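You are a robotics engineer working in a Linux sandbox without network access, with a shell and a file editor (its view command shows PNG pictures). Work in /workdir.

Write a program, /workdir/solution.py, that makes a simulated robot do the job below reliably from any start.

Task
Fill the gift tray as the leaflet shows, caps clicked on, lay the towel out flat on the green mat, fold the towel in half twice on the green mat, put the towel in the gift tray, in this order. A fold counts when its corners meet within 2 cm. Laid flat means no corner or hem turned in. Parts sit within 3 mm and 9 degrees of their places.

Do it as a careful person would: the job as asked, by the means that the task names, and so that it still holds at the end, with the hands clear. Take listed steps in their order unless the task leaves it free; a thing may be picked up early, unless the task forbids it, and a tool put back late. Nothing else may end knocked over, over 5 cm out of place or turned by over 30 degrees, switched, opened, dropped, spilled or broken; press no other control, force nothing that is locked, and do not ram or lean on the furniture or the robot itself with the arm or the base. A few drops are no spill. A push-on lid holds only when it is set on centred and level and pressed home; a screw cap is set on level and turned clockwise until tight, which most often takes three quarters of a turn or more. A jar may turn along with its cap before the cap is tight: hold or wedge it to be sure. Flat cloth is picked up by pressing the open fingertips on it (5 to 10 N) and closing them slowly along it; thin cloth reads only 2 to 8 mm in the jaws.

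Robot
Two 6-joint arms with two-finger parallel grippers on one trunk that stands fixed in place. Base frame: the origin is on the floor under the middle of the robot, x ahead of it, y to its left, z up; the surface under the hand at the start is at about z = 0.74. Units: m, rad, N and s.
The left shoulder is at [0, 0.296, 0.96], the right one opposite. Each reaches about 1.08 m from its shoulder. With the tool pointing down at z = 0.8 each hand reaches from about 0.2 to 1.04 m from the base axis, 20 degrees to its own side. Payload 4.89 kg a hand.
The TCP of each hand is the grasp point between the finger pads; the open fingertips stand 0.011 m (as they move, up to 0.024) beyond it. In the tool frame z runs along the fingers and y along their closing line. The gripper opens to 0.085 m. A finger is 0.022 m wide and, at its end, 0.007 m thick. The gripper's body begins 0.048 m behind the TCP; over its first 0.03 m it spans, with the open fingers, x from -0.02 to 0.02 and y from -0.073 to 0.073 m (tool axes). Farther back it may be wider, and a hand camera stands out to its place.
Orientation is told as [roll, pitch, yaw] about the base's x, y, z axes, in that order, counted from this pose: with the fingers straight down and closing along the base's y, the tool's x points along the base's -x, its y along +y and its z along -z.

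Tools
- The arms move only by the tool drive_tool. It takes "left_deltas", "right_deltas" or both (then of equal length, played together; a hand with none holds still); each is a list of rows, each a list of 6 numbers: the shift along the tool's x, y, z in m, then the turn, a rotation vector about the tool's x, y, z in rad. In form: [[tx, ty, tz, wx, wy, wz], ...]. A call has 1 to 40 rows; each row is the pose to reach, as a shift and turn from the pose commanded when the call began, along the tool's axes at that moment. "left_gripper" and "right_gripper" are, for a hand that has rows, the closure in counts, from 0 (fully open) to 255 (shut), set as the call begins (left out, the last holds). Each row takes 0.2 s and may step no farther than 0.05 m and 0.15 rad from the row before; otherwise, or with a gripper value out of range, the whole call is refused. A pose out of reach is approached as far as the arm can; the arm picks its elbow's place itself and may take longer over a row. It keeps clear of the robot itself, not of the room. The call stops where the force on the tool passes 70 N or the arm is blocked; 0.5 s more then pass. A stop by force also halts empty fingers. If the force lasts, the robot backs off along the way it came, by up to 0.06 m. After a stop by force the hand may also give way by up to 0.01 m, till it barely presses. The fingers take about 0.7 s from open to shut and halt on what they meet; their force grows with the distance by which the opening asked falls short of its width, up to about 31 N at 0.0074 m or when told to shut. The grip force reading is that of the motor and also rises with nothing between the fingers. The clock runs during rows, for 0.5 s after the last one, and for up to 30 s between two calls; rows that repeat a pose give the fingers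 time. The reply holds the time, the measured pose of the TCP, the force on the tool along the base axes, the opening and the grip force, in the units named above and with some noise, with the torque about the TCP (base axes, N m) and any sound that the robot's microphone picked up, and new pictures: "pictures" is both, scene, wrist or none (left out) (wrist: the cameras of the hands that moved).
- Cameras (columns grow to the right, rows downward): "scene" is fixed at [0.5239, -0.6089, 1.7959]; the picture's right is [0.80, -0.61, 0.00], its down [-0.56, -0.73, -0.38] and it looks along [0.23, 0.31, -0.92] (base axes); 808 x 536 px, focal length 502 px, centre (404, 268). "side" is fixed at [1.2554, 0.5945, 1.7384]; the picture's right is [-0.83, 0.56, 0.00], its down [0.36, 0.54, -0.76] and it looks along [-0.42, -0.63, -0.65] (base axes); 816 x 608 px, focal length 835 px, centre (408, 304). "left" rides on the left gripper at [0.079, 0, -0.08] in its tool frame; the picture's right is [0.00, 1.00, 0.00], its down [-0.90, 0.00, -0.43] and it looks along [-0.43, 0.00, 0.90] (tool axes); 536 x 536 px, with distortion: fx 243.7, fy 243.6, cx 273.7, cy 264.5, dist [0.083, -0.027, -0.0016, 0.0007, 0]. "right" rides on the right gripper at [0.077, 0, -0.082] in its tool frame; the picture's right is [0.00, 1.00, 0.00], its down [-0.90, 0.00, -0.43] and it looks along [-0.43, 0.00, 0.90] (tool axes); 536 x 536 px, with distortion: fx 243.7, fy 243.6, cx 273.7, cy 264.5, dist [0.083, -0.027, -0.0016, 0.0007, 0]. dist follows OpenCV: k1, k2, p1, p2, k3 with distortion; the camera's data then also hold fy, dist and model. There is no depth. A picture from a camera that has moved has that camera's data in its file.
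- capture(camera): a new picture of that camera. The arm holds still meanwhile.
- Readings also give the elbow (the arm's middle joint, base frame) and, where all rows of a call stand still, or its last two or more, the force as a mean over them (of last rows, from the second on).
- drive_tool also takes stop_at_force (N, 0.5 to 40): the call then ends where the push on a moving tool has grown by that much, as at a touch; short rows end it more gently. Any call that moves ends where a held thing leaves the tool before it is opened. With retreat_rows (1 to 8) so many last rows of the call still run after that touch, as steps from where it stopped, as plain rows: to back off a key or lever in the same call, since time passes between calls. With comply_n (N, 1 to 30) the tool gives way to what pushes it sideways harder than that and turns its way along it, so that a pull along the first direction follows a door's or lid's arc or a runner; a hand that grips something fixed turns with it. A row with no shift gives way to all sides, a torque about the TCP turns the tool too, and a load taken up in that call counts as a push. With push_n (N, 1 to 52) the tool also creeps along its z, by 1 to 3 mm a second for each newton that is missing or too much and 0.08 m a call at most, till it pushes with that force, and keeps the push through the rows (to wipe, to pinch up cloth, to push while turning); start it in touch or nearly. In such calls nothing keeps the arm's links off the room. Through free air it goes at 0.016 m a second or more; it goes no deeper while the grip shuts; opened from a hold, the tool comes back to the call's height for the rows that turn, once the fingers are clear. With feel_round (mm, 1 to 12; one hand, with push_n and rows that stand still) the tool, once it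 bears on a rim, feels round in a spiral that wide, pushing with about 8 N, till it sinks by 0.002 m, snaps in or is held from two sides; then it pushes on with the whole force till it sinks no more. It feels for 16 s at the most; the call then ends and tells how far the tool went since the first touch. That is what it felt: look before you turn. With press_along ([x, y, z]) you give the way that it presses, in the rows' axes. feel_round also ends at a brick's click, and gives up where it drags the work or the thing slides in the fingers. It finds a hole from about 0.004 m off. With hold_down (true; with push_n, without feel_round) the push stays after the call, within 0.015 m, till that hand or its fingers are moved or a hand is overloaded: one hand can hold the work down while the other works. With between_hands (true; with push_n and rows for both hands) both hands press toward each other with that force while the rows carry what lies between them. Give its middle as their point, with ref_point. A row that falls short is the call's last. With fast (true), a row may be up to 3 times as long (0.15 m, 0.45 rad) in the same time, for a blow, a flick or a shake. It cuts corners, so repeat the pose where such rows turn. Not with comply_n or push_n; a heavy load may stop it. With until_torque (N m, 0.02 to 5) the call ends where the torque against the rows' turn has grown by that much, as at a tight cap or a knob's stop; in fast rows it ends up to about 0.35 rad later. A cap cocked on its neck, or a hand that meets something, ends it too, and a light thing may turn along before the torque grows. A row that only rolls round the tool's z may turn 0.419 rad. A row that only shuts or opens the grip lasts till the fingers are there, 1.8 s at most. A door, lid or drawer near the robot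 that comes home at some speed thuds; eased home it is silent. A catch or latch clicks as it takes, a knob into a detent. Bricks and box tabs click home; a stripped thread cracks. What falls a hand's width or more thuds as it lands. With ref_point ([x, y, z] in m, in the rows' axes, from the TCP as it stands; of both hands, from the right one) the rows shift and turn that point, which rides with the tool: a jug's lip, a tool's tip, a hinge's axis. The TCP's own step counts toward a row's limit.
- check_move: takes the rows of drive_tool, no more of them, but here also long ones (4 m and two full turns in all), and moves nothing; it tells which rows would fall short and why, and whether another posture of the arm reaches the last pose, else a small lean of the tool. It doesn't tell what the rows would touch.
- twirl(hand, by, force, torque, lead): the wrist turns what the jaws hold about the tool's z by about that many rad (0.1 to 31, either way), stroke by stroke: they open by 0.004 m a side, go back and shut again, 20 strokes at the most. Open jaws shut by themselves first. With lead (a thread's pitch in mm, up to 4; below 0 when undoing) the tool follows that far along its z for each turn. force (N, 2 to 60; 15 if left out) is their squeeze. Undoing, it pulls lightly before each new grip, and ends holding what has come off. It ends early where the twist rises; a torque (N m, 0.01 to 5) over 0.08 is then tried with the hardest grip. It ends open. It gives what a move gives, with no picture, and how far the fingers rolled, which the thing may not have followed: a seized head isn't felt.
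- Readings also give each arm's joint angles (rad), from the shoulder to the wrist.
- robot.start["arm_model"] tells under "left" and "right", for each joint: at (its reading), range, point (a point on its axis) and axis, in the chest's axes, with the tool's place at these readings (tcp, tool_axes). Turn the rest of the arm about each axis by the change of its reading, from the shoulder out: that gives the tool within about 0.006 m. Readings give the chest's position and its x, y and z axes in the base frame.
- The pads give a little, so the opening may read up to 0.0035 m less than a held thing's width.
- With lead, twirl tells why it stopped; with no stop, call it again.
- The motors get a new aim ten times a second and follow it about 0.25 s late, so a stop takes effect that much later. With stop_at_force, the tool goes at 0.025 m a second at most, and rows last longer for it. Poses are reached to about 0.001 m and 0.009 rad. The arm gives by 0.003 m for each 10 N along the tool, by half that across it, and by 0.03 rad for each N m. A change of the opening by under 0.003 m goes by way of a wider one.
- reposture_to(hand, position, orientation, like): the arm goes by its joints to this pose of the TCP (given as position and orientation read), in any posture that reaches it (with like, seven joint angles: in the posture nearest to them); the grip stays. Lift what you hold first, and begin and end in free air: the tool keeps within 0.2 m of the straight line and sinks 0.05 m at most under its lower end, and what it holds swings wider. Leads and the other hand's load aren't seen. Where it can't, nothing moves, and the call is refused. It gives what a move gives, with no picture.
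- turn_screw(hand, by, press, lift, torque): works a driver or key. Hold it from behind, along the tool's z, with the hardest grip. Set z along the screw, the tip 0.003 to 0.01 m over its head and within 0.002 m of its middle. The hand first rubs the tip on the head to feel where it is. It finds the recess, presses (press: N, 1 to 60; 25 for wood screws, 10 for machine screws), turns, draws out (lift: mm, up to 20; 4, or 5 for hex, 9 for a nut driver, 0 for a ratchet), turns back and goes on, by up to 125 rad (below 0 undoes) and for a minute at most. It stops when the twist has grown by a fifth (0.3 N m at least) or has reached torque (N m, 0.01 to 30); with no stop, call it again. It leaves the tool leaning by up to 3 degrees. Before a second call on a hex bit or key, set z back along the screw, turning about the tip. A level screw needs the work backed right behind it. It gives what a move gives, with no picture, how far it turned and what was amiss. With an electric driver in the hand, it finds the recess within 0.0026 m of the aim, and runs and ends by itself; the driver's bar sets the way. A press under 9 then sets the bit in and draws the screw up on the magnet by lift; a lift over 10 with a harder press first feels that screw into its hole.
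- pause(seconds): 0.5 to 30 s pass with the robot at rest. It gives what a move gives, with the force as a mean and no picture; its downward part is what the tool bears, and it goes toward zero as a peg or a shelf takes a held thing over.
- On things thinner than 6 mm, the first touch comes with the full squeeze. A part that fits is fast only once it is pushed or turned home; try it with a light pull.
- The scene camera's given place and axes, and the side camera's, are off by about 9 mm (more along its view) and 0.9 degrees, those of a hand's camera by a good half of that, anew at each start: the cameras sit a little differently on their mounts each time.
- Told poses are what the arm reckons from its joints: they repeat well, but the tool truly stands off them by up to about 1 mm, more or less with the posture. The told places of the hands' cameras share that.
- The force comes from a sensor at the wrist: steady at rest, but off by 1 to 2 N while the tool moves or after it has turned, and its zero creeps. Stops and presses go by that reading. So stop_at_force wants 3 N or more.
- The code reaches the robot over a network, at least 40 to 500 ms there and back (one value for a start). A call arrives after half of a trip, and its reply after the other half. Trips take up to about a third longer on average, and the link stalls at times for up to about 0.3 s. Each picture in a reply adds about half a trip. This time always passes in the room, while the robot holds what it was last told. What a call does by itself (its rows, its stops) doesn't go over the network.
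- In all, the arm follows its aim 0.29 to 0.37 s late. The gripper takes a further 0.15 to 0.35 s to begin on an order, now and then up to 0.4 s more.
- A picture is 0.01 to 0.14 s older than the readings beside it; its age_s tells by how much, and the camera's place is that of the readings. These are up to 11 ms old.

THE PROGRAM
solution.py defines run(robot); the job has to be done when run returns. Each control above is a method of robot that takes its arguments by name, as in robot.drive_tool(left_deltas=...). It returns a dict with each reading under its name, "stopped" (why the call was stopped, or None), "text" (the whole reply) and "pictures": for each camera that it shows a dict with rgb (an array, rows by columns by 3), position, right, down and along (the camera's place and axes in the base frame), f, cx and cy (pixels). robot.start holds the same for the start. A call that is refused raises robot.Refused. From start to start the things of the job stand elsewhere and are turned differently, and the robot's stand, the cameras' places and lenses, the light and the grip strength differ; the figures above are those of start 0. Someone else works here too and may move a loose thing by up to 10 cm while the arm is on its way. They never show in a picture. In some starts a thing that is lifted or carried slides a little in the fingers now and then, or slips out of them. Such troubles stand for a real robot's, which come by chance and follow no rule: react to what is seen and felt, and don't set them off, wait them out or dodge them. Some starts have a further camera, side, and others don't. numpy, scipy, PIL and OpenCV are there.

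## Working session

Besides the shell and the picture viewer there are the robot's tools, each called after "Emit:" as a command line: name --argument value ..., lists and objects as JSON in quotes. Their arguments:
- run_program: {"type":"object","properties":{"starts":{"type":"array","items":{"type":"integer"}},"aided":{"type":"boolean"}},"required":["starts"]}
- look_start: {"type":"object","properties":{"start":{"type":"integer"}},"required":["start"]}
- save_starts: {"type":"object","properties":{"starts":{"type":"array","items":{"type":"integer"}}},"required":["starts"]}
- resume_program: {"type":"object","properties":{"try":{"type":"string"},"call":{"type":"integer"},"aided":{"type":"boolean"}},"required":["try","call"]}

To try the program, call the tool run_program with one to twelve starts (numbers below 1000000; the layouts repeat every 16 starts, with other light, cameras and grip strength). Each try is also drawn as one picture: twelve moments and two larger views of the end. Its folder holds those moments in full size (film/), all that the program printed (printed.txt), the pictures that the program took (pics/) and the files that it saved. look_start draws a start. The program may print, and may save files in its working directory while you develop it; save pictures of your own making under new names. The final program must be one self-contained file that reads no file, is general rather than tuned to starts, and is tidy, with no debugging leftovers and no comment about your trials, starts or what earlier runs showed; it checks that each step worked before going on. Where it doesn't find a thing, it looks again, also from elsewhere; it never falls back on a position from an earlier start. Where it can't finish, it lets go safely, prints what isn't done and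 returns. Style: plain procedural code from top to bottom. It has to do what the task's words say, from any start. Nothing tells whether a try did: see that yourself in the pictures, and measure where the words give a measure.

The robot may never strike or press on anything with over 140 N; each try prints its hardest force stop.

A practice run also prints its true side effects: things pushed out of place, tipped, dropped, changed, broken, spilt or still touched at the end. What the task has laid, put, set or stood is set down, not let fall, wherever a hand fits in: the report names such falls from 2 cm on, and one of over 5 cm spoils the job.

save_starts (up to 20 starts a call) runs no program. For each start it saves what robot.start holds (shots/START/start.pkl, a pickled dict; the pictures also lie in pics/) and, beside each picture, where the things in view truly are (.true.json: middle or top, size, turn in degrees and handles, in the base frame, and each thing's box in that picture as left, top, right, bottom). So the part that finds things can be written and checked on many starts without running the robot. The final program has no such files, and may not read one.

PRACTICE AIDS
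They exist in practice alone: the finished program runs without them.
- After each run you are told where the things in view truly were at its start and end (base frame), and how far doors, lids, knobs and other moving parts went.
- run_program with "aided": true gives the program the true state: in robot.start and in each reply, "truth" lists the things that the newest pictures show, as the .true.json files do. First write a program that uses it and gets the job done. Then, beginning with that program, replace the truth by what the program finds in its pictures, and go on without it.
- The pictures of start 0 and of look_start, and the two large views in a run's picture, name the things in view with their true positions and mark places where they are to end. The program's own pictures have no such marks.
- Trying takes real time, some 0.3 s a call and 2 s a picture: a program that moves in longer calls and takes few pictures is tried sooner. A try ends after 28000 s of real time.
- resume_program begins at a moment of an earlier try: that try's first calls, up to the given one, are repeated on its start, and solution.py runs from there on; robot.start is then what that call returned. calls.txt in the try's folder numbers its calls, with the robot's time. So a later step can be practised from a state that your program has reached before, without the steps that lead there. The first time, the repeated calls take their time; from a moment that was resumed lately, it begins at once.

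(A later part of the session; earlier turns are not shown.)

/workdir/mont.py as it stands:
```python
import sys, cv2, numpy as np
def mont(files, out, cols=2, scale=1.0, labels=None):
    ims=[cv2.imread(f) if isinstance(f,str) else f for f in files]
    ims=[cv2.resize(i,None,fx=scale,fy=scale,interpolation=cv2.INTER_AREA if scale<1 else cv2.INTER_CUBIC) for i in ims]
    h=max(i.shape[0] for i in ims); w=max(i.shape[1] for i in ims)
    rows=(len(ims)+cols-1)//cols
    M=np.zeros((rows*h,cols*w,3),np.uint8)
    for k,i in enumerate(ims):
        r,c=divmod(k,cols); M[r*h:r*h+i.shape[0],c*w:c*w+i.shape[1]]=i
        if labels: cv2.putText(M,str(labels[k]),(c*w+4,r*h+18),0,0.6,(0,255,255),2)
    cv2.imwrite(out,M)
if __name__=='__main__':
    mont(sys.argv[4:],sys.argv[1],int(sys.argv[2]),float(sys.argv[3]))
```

View /workdir/v/sc0.png

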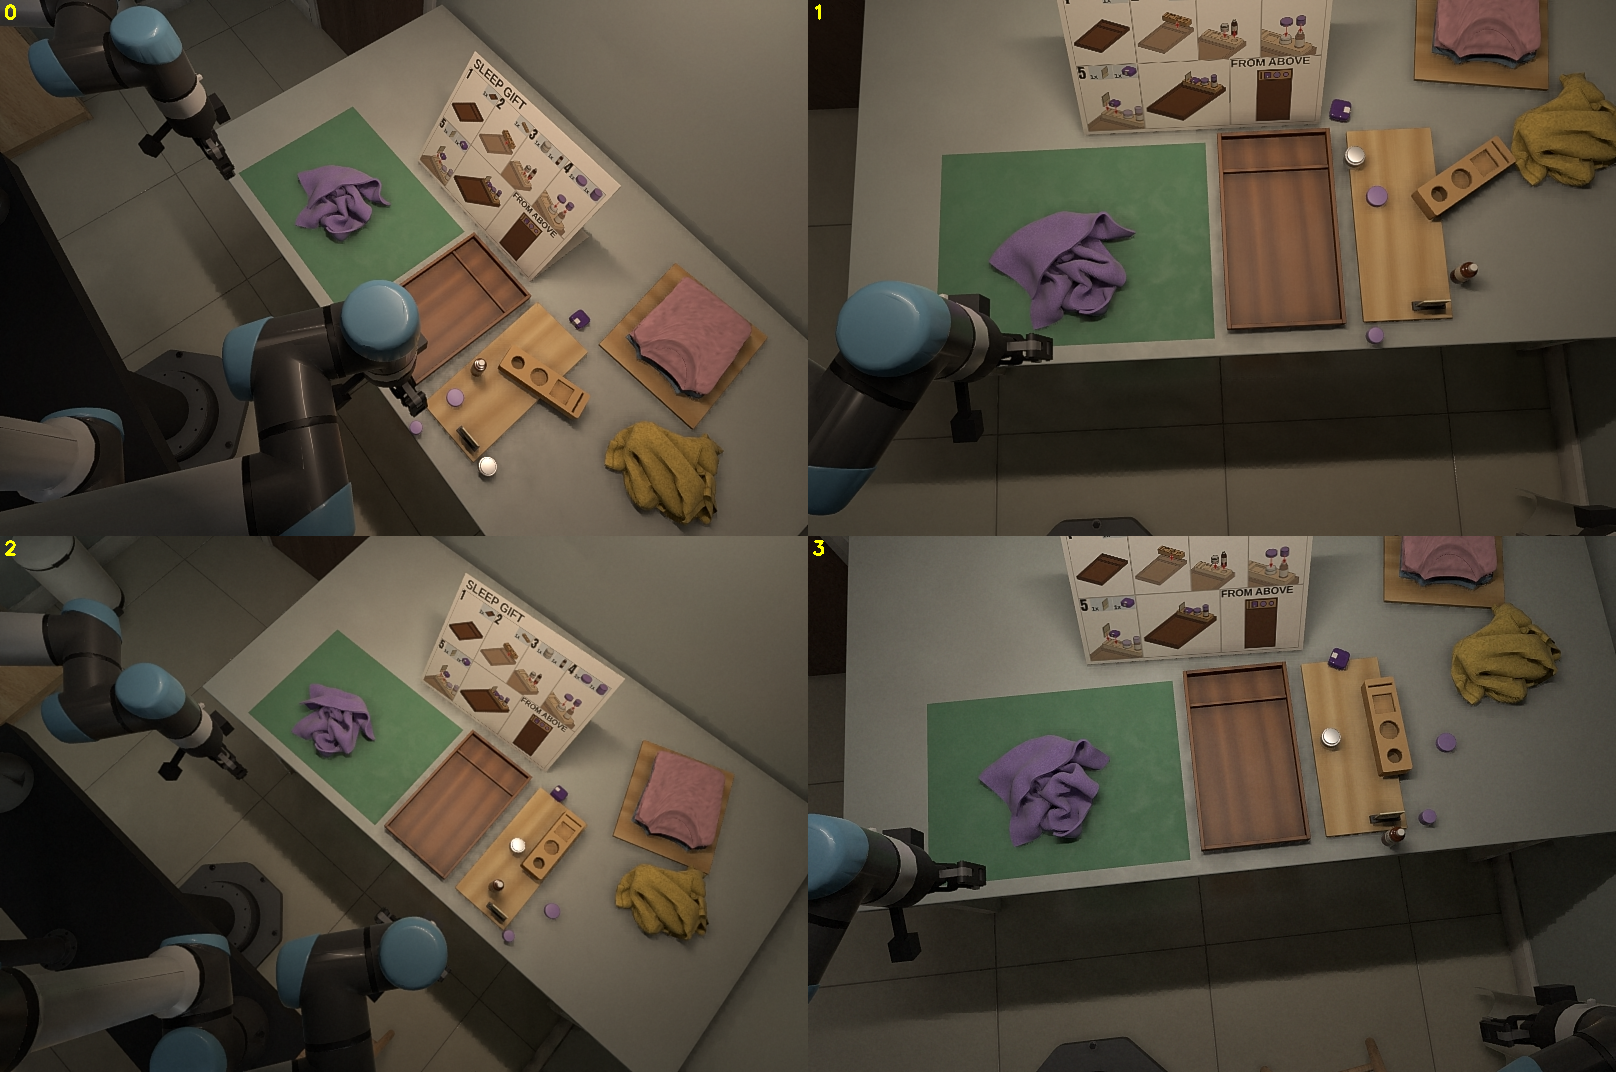

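View /workdir/v/sc1.png

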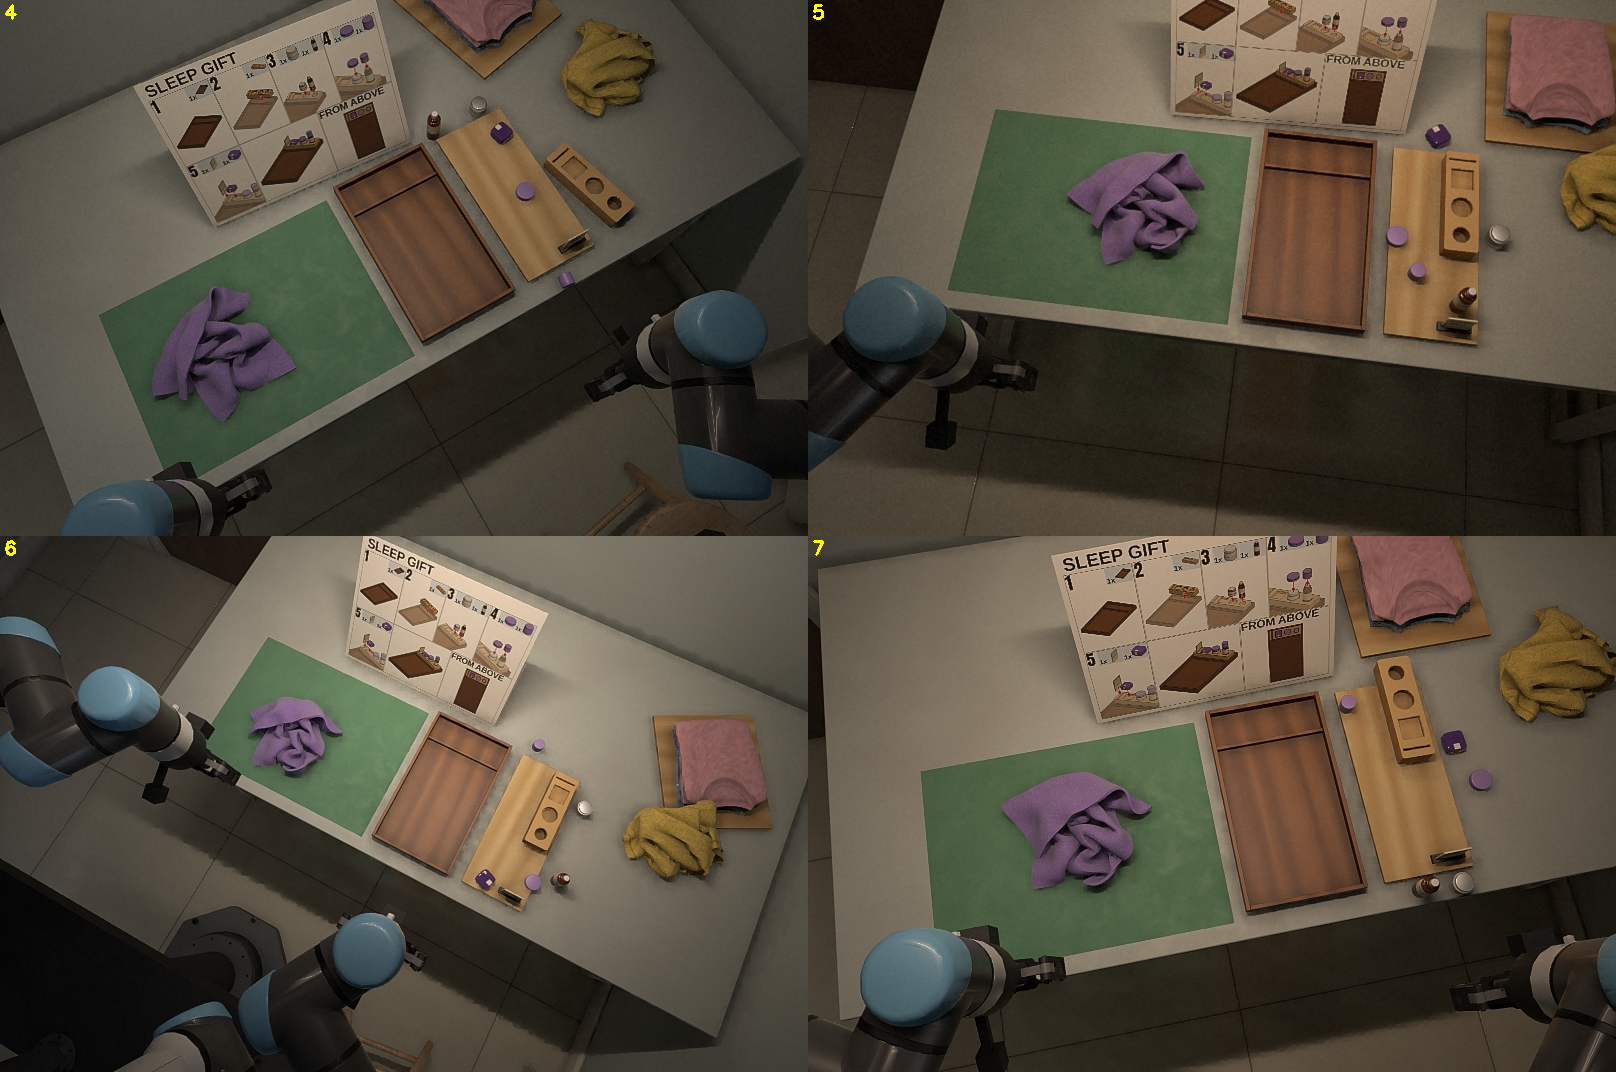

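View /workdir/v/sc2.png

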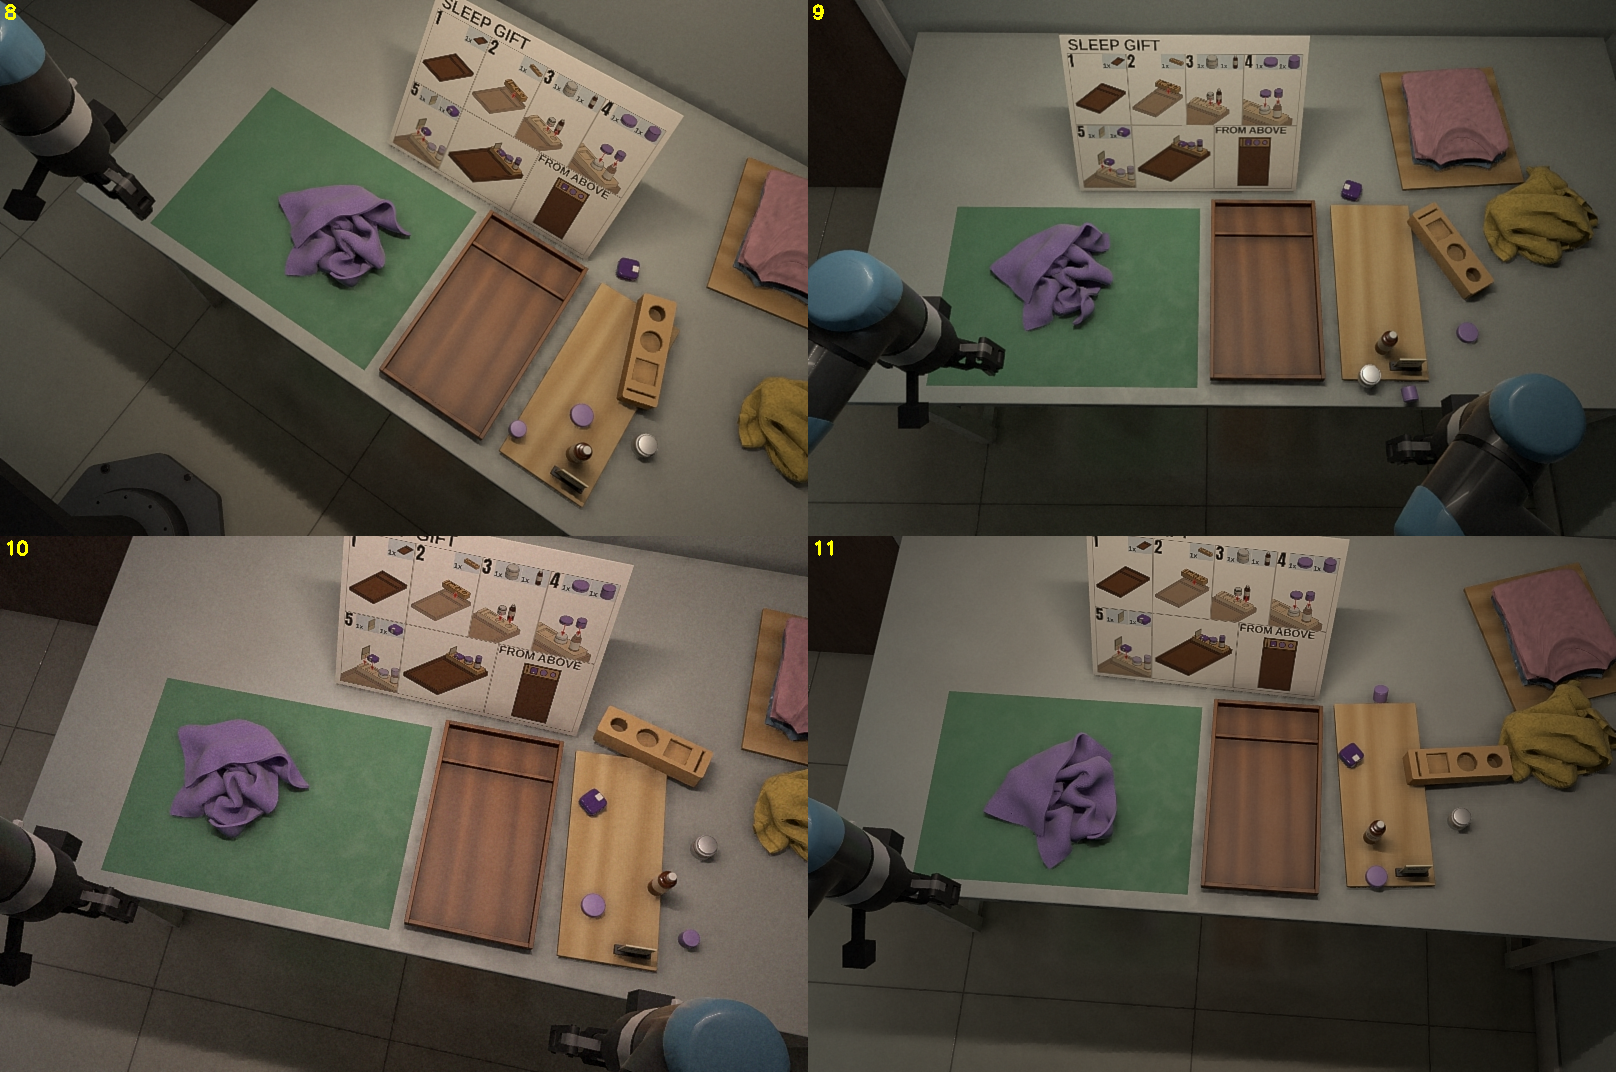

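View /workdir/v/sc3.png

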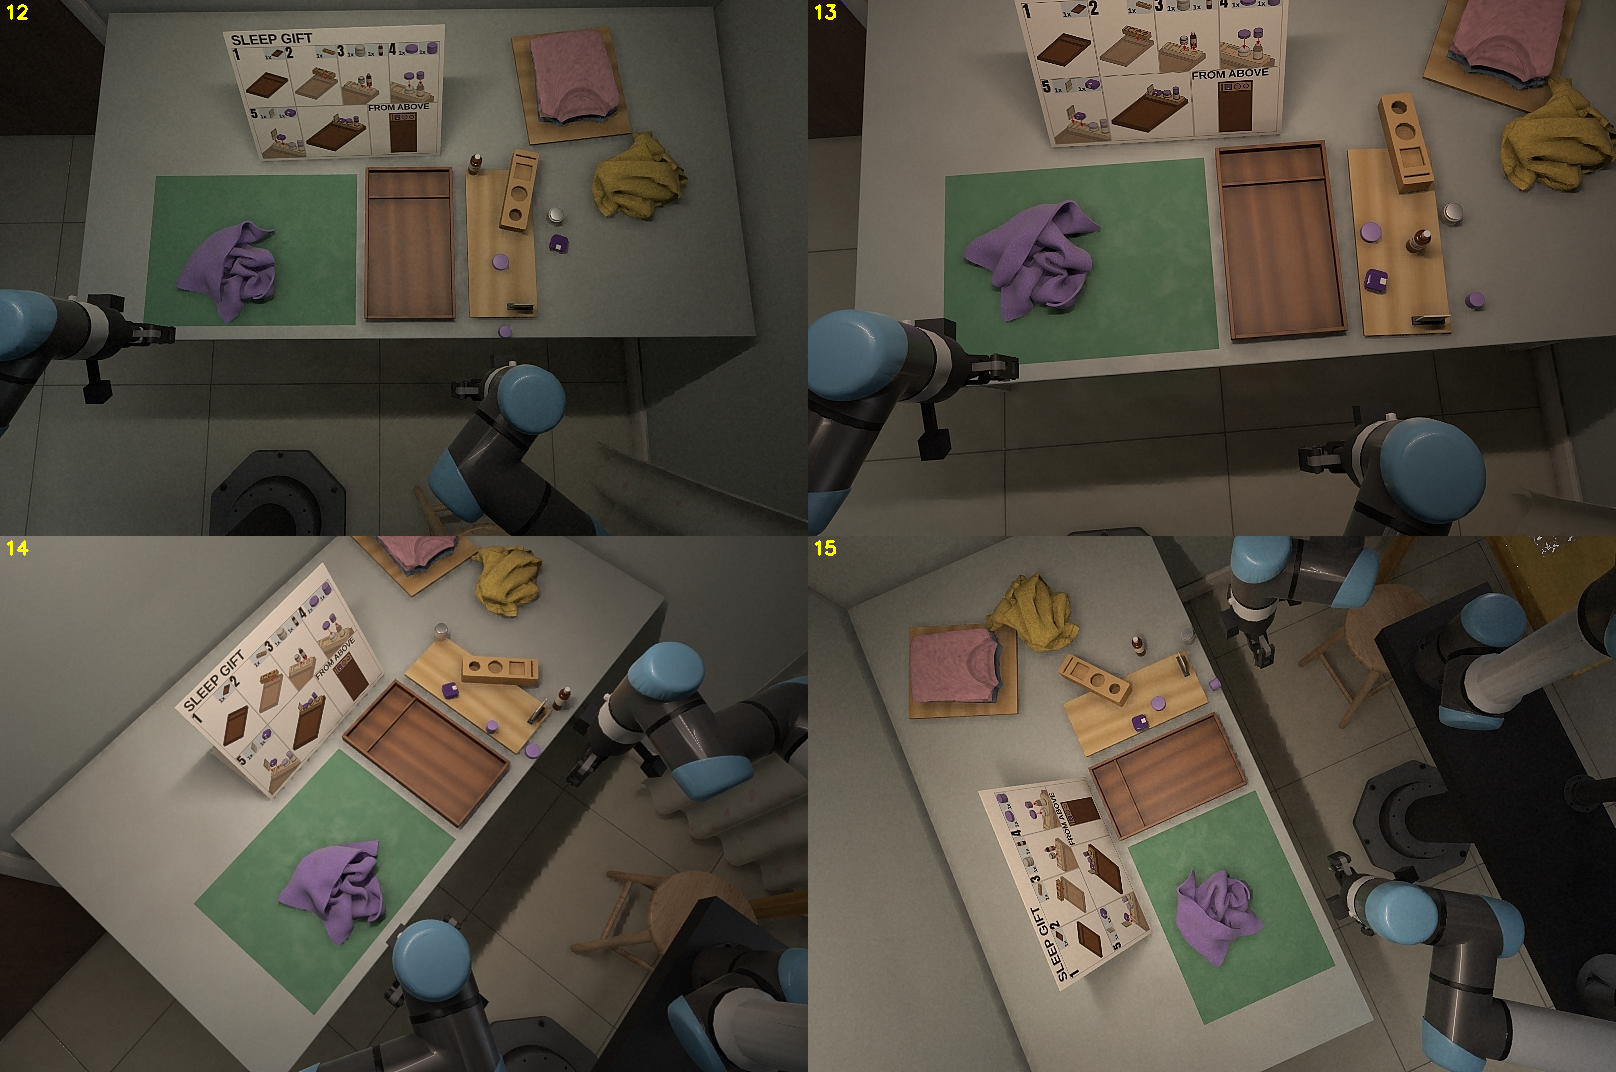

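```bash
cd /workdir
cat > solution.py <<'E'
import numpy as np, time, pickle
from scipy.spatial.transform import Rotation as Rot
R0=np.diag([-1.,1,-1])
def rot(r=0,p=0,y=0): return Rot.from_euler('xyz',[r,p,y]).as_matrix()@R0
S={}
def pose(h): return np.array(S['r'][h+'_position']), rot(*S['r'][h+'_orientation'])
def go(robot,h,p,R,**kw):
    p0,Ra=pose(h)
    d=Ra.T@(np.array(p)-p0); w=Rot.from_matrix(Ra.T@R).as_rotvec()
    n=int(max(np.linalg.norm(d)/0.045,np.linalg.norm(w)/0.14))+1
    rows=[list(np.r_[d,w]*(i+1)/n) for i in range(n)]
    S['r']=robot.drive_tool(**{h+'_deltas':rows},**kw)
    print(h,np.round(p,4),S['r'][h+'_position'],S['r'][h+'_orientation'],S['r']['stopped'],S['r']['time'])
    return S['r']
def run(robot):
    S['r']=robot.start
    print(dir(robot))
    T={t['name']:t for t in robot.start['truth']} if isinstance(robot.start['truth'],list) else robot.start['truth']
    print(robot.start['truth'])
    r=go(robot,'right',[0.85,-0.38,0.98],rot(0,-0.3,0),pictures='wrist')
    print(r['text']); print({k:v for k,v in r.items() if k not in('pictures','text')})
    go(robot,'right',[0.95,-0.38,0.93],rot(0,-0.9,0),pictures='wrist')
    go(robot,'right',[0.97,-0.39,0.86],rot(0,-0.9,0),pictures='wrist')
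    go(robot,'right',[0.97,-0.26,0.86],rot(0,-0.9,0),pictures='wrist')
    go(robot,'right',[0.97,-0.13,0.86],rot(0,-0.9,0),pictures='wrist')
    go(robot,'right',[1.0,-0.27,0.98],rot(0,-0.9,0),pictures='wrist')
    go(robot,'right',[1.0,-0.39,0.98],rot(0,-0.9,0),pictures='wrist')
    go(robot,'right',[0.85,-0.5,0.95],rot(0,0,0))
    for n in ['cork insert','gift case','mist bottle','balm lid','gift card','balm tin','mist cap']:
        c=T[n]['centre']
        go(robot,'right',[c[0]+0.03,c[1],0.87],rot(0,0,0),pictures='wrist')
    go(robot,'right',[0.60,-0.64,0.86],rot(0,-0.7,0),pictures='wrist')
    go(robot,'right',[0.88,-0.4,0.9],rot(0,0,0),pictures='wrist')
    r=robot.capture(camera='scene'); print(r['text'])
E
```

```text
(no output)
```

Emit:
run_program --starts '[0]' --aided true

```text
start 0: the program ran to its end; ended at 38 s after 18 calls; force stops 0; side effects: none; picture: runs/002_start0/film.png
truly, at the start (base frame, m): cork insert middle [0.847, -0.646, 0.767], turned 107.0 degrees; mist bottle middle [0.756, -0.546, 0.791], turned 159.0 degrees; balm tin middle [0.651, -0.702, 0.756], turned 46.0 degrees; gift case middle [1.01, -0.596, 0.749], turned -92.0 degrees; gift card middle [0.654, -0.639, 0.777], turned -176.0 degrees; mist cap middle [0.584, -0.561, 0.751], turned -78.0 degrees; balm lid middle [0.684, -0.562, 0.757], turned 59.0 degrees; towel middle [0.761, -0.026, 0.76], its own corners [[0.688, -0.082, 0.77], [0.635, -0.018, 0.743], [0.684, -0.01, 0.757], [0.85, -0.112, 0.75]], 28% lying open; green mat top [0.775, -0.04, 0.74], turned 90.0 degrees; gift tray top [0.753, -0.395, 0.746], turned -90.0 degrees; gift tray middle [0.785, -0.395, 0.752], turned -90.0 degrees; gift board middle [0.799, -0.595,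 0.75], turned -176.0 degrees
truly, at the end (base frame, m): cork insert middle [0.847, -0.646, 0.767], turned 107.0 degrees; mist bottle middle [0.756, -0.546, 0.791], turned 159.0 degrees; balm tin middle [0.651, -0.702, 0.756], turned 46.0 degrees; gift case middle [1.01, -0.596, 0.749], turned -92.0 degrees; gift card middle [0.654, -0.639, 0.777], turned -176.0 degrees; mist cap middle [0.584, -0.561, 0.751], turned -78.0 degrees; balm lid middle [0.684, -0.562, 0.757], turned 59.0 degrees; towel middle [0.761, -0.026, 0.76], its own corners [[0.688, -0.082, 0.77], [0.635, -0.018, 0.743], [0.684, -0.01, 0.757], [0.85, -0.112, 0.75]], 28% lying open; green mat top [0.775, -0.04, 0.74], turned 90.0 degrees; gift tray top [0.753, -0.395, 0.746], turned -90.0 degrees; gift tray middle [0.785, -0.395, 0.752], turned -90.0 degrees; gift leaflet middle [1.079, -0.253, 0.873], turned -90.0 degrees; gift board middle [0.799, -0.595, 0.75], turned -176.0 degrees
51], 'size': [0.026, 0.026, 0.023], 'yaw': -78.0, 'tilt': 0, 'foot_top_z': [0.74, 0.763]}, {'name': 'balm lid', 'centre': [0.684, -0.562, 0.757], 'size': [0.036, 0.036, 0.012], 'yaw': 59.0, 'tilt': 0, 'foot_top_z': [0.751, 0.763]}, {'name': 'towel', 'centre': [0.761, -0.026, 0.76], 'corners': [[0.635, -0.018, 0.743], [0.85, -0.112, 0.75], [0.851, -0.043, 0.768], [0.717, 0.098, 0.748]], 'top_z': 0.799, 'own_corners': [[0.688, -0.082, 0.77], [0.635, -0.018, 0.743], [0.684, -0.01, 0.757], [0.85, -0.112, 0.75]], 'lies_open': 0.28}, {'name': 'green mat', 'top': [0.775, -0.04, 0.74], 'size': [0.47, 0.35], 'yaw': 90.0}, {'name': 'gift tray', 'top': [0.753, -0.395, 0.746], 'size': [0.184, 0.266], 'yaw': -90.0}, {'name': 'gift tray', 'centre': [0.785, -0.395, 0.752], 'size': [0.198, 0.345, 0.024], 'yaw': -90.0, 'tilt': 0,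 'foot_top_z': [0.74, 0.764]}, {'name': 'gift leaflet', 'centre': [1.079, -0.253, 0.873], 'size': [0.42, 0.193, 0.265], 'yaw': -90.0, 'tilt': 0, 'foot_top_z': [0.74, 1.005]}, {'name': 'gift board', 'centre': [0.799, -0.595, 0.75], 'size': [0.34, 0.15, 0.02], 'yaw': -176.0, 'tilt': 0, 'foot_top_z': [0.74, 0.76]}]}
right [ 0.95 -0.38  0.93] [0.9498, -0.3786, 0.9291] [0.004, -0.899, 0.002] None 5.9
right [ 0.97 -0.39  0.86] [0.9704, -0.3903, 0.8599] [-0.004, -0.902, 0.0] None 7.4
right [ 0.97 -0.26  0.86] [0.9703, -0.2616, 0.8601] [-0.004, -0.902, 0.0] None 9.9
right [ 0.97 -0.13  0.86] [0.9696, -0.1296, 0.8605] [-0.004, -0.897, 0.0] None 11.5
right [ 1.   -0.27  0.98] [1.0008, -0.2709, 0.9797] [0.007, -0.9, 0.002] None 13.9
right [ 1.   -0.39  0.98] [0.9995, -0.3885, 0.9804] [0.001, -0.901, 0.0] None 16.4
right [ 0.85 -0.5   0.95] [0.85, -0.4993, 0.9493] [0.0, 0.0, 0.002] None 19.8
right [ 0.877 -0.646  0.87 ] [0.8772, -0.6461, 0.8707] [0.003, 0.0, 0.002] None 21.6
right [ 1.04  -0.596  0.87 ] [0.9509, -0.623, 0.8687] [-0.002, -0.002, -0.007] None 23.2
right [ 0.786 -0.546  0.87 ] [0.7855, -0.5462, 0.8705] [-0.002, -0.004, 0.0] None 25.6
right [ 0.714 -0.562  0.87 ] [0.7143, -0.5626, 0.8697] [0.0, -0.006, 0.0] None 27.0
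right [ 0.684 -0.639  0.87 ] [0.6836, -0.6395, 0.8709] [0.003, 0.009, 0.002] None 28.6
right [ 0.681 -0.702  0.87 ] [0.6815, -0.7015, 0.8694] [0.002, -0.003, 0.002] None 29.9
right [ 0.614 -0.561  0.87 ] [0.6142, -0.5605, 0.8698] [-0.007, 0.003, 0.0] None 31.8
right [ 0.6  -0.64  0.86] [0.5999, -0.6406, 0.8601] [0.003, -0.701, -0.005] None 34.0
right [ 0.88 -0.4   0.9 ] [0.8799, -0.3992, 0.9009] [0.002, -0.002, 0.002] None 37.7
taken
```

```bash
cd /workdir; ls runs/002_start0 runs/002_start0/pics | head -80; head -c 2500 runs/002_start0/printed.txt | cut -c1-600; grep -n "left_position'" runs/002_start0/printed.txt | cut -c1-900; cat runs/002_start0/calls.txt | head -5 | cut -c1-300
```

```text
runs/002_start0:
calls.txt
film
film.png
pics
printed.txt
solution.py

runs/002_start0/pics:
000_left.json
000_left.png
000_right.json
000_right.png
000_scene.json
000_scene.png
000_side.json
000_side.png
001_right.json
001_right.png
002_right.json
002_right.png
004_right.json
004_right.png
005_right.json
005_right.png
006_right.json
006_right.png
008_right.json
008_right.png
009_right.json
009_right.png
012_right.json
012_right.png
013_right.json
013_right.png
014_right.json
014_right.png
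016_right.json
016_right.png
017_right.json
017_right.png
018_right.json
018_right.png
019_right.json
019_right.png
021_right.json
021_right.png
022_right.json
022_right.png
024_scene.json
024_scene.png
['Refused', '__class__', '__delattr__', '__dict__', '__dir__', '__doc__', '__eq__', '__firstlineno__', '__format__', '__ge__', '__getattr__', '__getattribute__', '__getstate__', '__gt__', '__hash__', '__init__', '__init_subclass__', '__le__', '__lt__', '__module__', '__ne__', '__new__', '__reduce__', '__reduce_ex__', '__repr__', '__setattr__', '__sizeof__', '__static_attributes__', '__str__', '__subclasshook__', '__weakref__', '_answer', '_n', 'start']
[{'name': 'cork insert', 'centre': [0.847, -0.646, 0.767], 'size': [0.181, 0.055, 0.032], 'yaw': 107.0, 'tilt': 0, 'foot_top_z': [0.751, 0.783]}, {'name': 'mist bottle', 'centre': [0.756, -0.546, 0.791], 'size': [0.026, 0.026, 0.08], 'yaw': 159.0, 'tilt': 0, 'foot_top_z': [0.751, 0.831]}, {'name': 'balm tin', 'centre': [0.651, -0.702, 0.756], 'size': [0.034, 0.034, 0.032], 'yaw': 46.0, 'tilt': 0, 'foot_top_z': [0.74, 0.772]}, {'name': 'gift case', 'centre': [1.01, -0.596, 0.749], 'size': [0.035, 0.035, 0.018], 'yaw': -92.0, 'tilt': 0, 'foot_top_z': [0.74, 0.758]}, {'name': 'gift card', 'centre
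right [ 0.85 -0.38  0.98] [0.8497, -0.3812, 0.9806] [0.0, -0.3, -0.001] None 3.0
time: 3.0
left_position: [0.5596, 0.0279, 1.0318]
left_orientation: [0.0, 0.0, 0.0]
left_wrist_force: [-0.4, -0.3, -0.2]
left_torque: [0.04, -0.04, -0.01]
left_opening: 0.0851
left_gripper_force: 0.0
lef
24:{'stopped': None, 'time': 3.0, 'left_position': [0.5596, 0.0279, 1.0318], 'left_orientation': [0.0, 0.0, 0.0], 'left_wrist_force': [-0.4, -0.3, -0.2], 'left_torque': [0.04, -0.04, -0.01], 'left_opening': 0.0851, 'left_gripper_force': 0.0, 'left_joint angles': [0.452, 0.333, 0.0, 1.464, 1.796, 1.571, 0.454], 'left_elbow': [0.182, 0.353, 1.3619], 'right_position': [0.8497, -0.3812, 0.9806], 'right_orientation': [0.0, -0.3, -0.001], 'right_wrist_force': [0.1, 0.3, 0.9], 'right_torque': [-0.04, 0.06, -0.03], 'right_opening': 0.0851, 'right_gripper_force': 0.2, 'right_joint angles': [-0.133, 0.602, 0.0, 1.302, 2.201, 1.532, -0.126], 'right_elbow': [0.2989, -0.4449, 1.31], "right joints allow a turn about the tool's z of": [3.142, -2.793], 'chest position': [-0.0001, 0.0001, 0.9599], 'chest axes': [[1.0, 0.0, 0.0], [0.0, 1.0, 0.0], [0.0, 0.0, 1.0]], 'truth': [{'name': 'cork insert', 'centre
1 3.0 s drive_tool
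2 5.9 s drive_tool
3 7.4 s drive_tool
4 9.9 s drive_tool
5 11.5 s drive_tool
```

```bash
cd /workdir; python3 -c "
from mont import *
import glob
f=sorted(glob.glob('runs/002_start0/pics/0*_right.png'))[1:]
mont(f[1:7],'v/a.png',3,1.0,[x[-13:-10] for x in f[1:7]])
mont(f[7:],'v/b.png',3,1.0,[x[-13:-10] for x in f[7:]])
"
```

```text
(no output)
```

View /workdir/v/a.png

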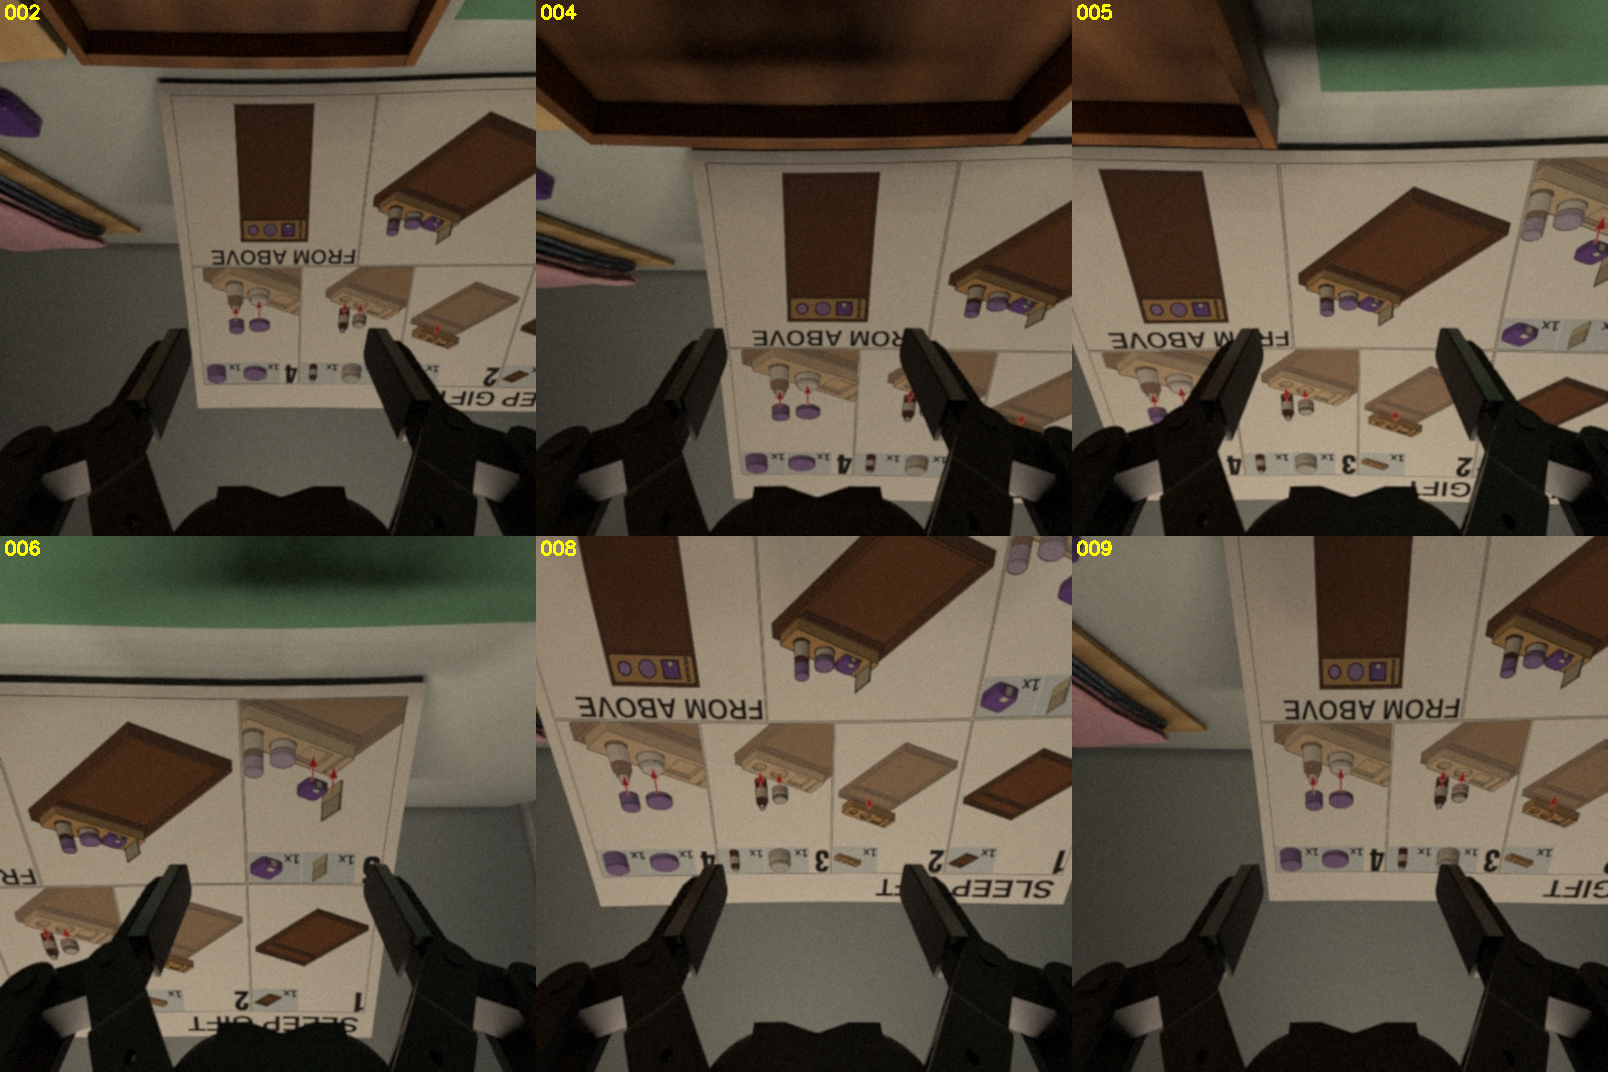

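View /workdir/v/b.png

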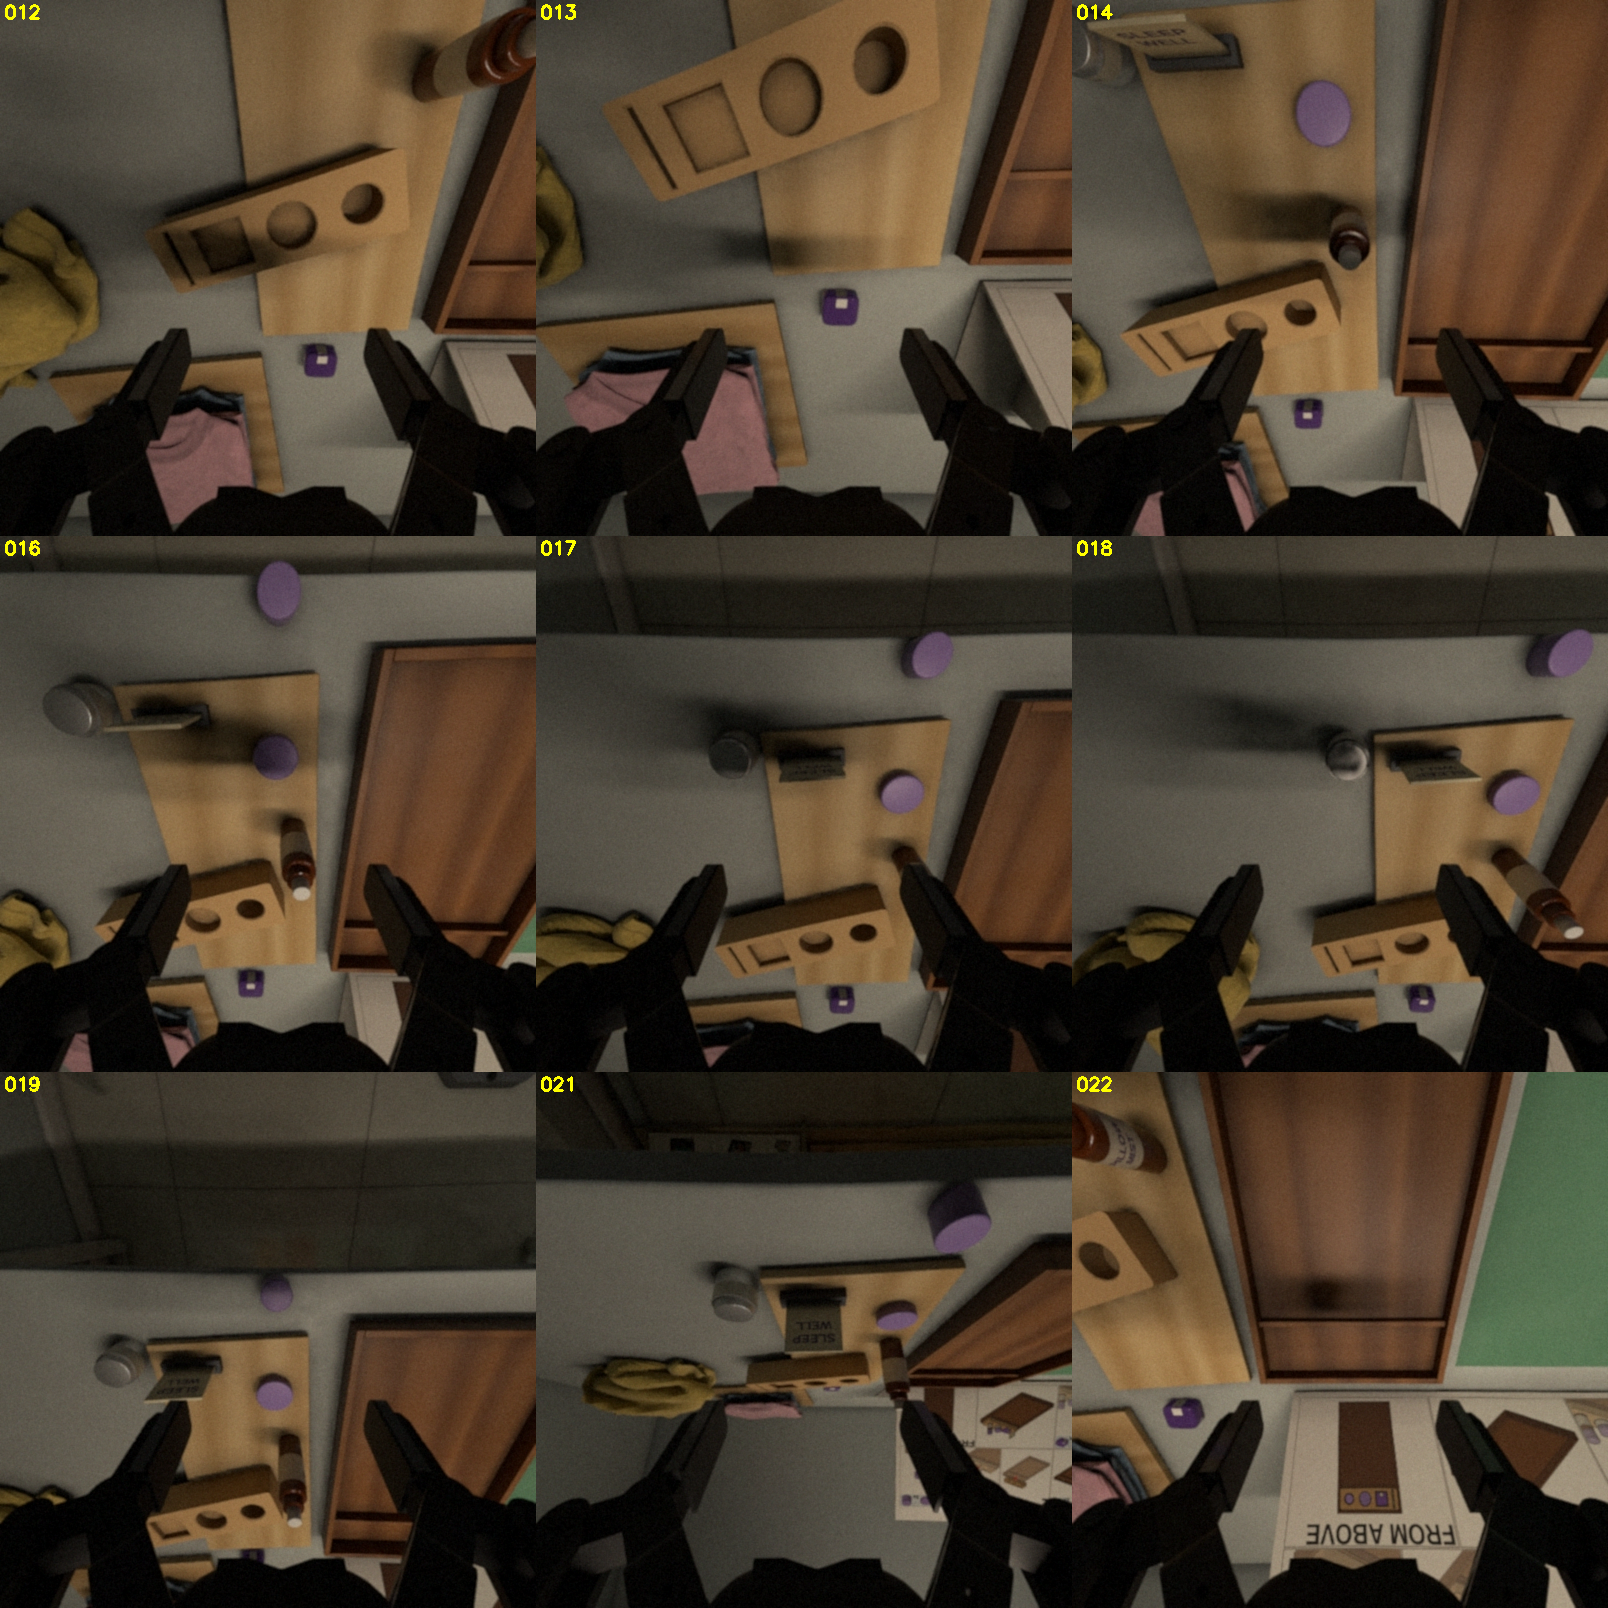

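```bash
cd /workdir; python3 -c "
from mont import *
def c(n,x0,y0,x1,y1,rot=True):
    i=cv2.imread(f'runs/002_start0/pics/{n}_right.png')[y0:y1,x0:x1]
    i=np.clip(i*1.5,0,255).astype(np.uint8)
    if rot: i=i[::-1,::-1]
    return cv2.resize(i,(500,500),interpolation=cv2.INTER_CUBIC)
mont([c('008',60,80,180,200),c('008',230,50,370,190),c('006',240,220,370,350),c('008',30,180,190,340),c('008',180,180,340,340),c('013',270,270,340,340)],'v/a.png',3)
"
```

```text
(no output)
```

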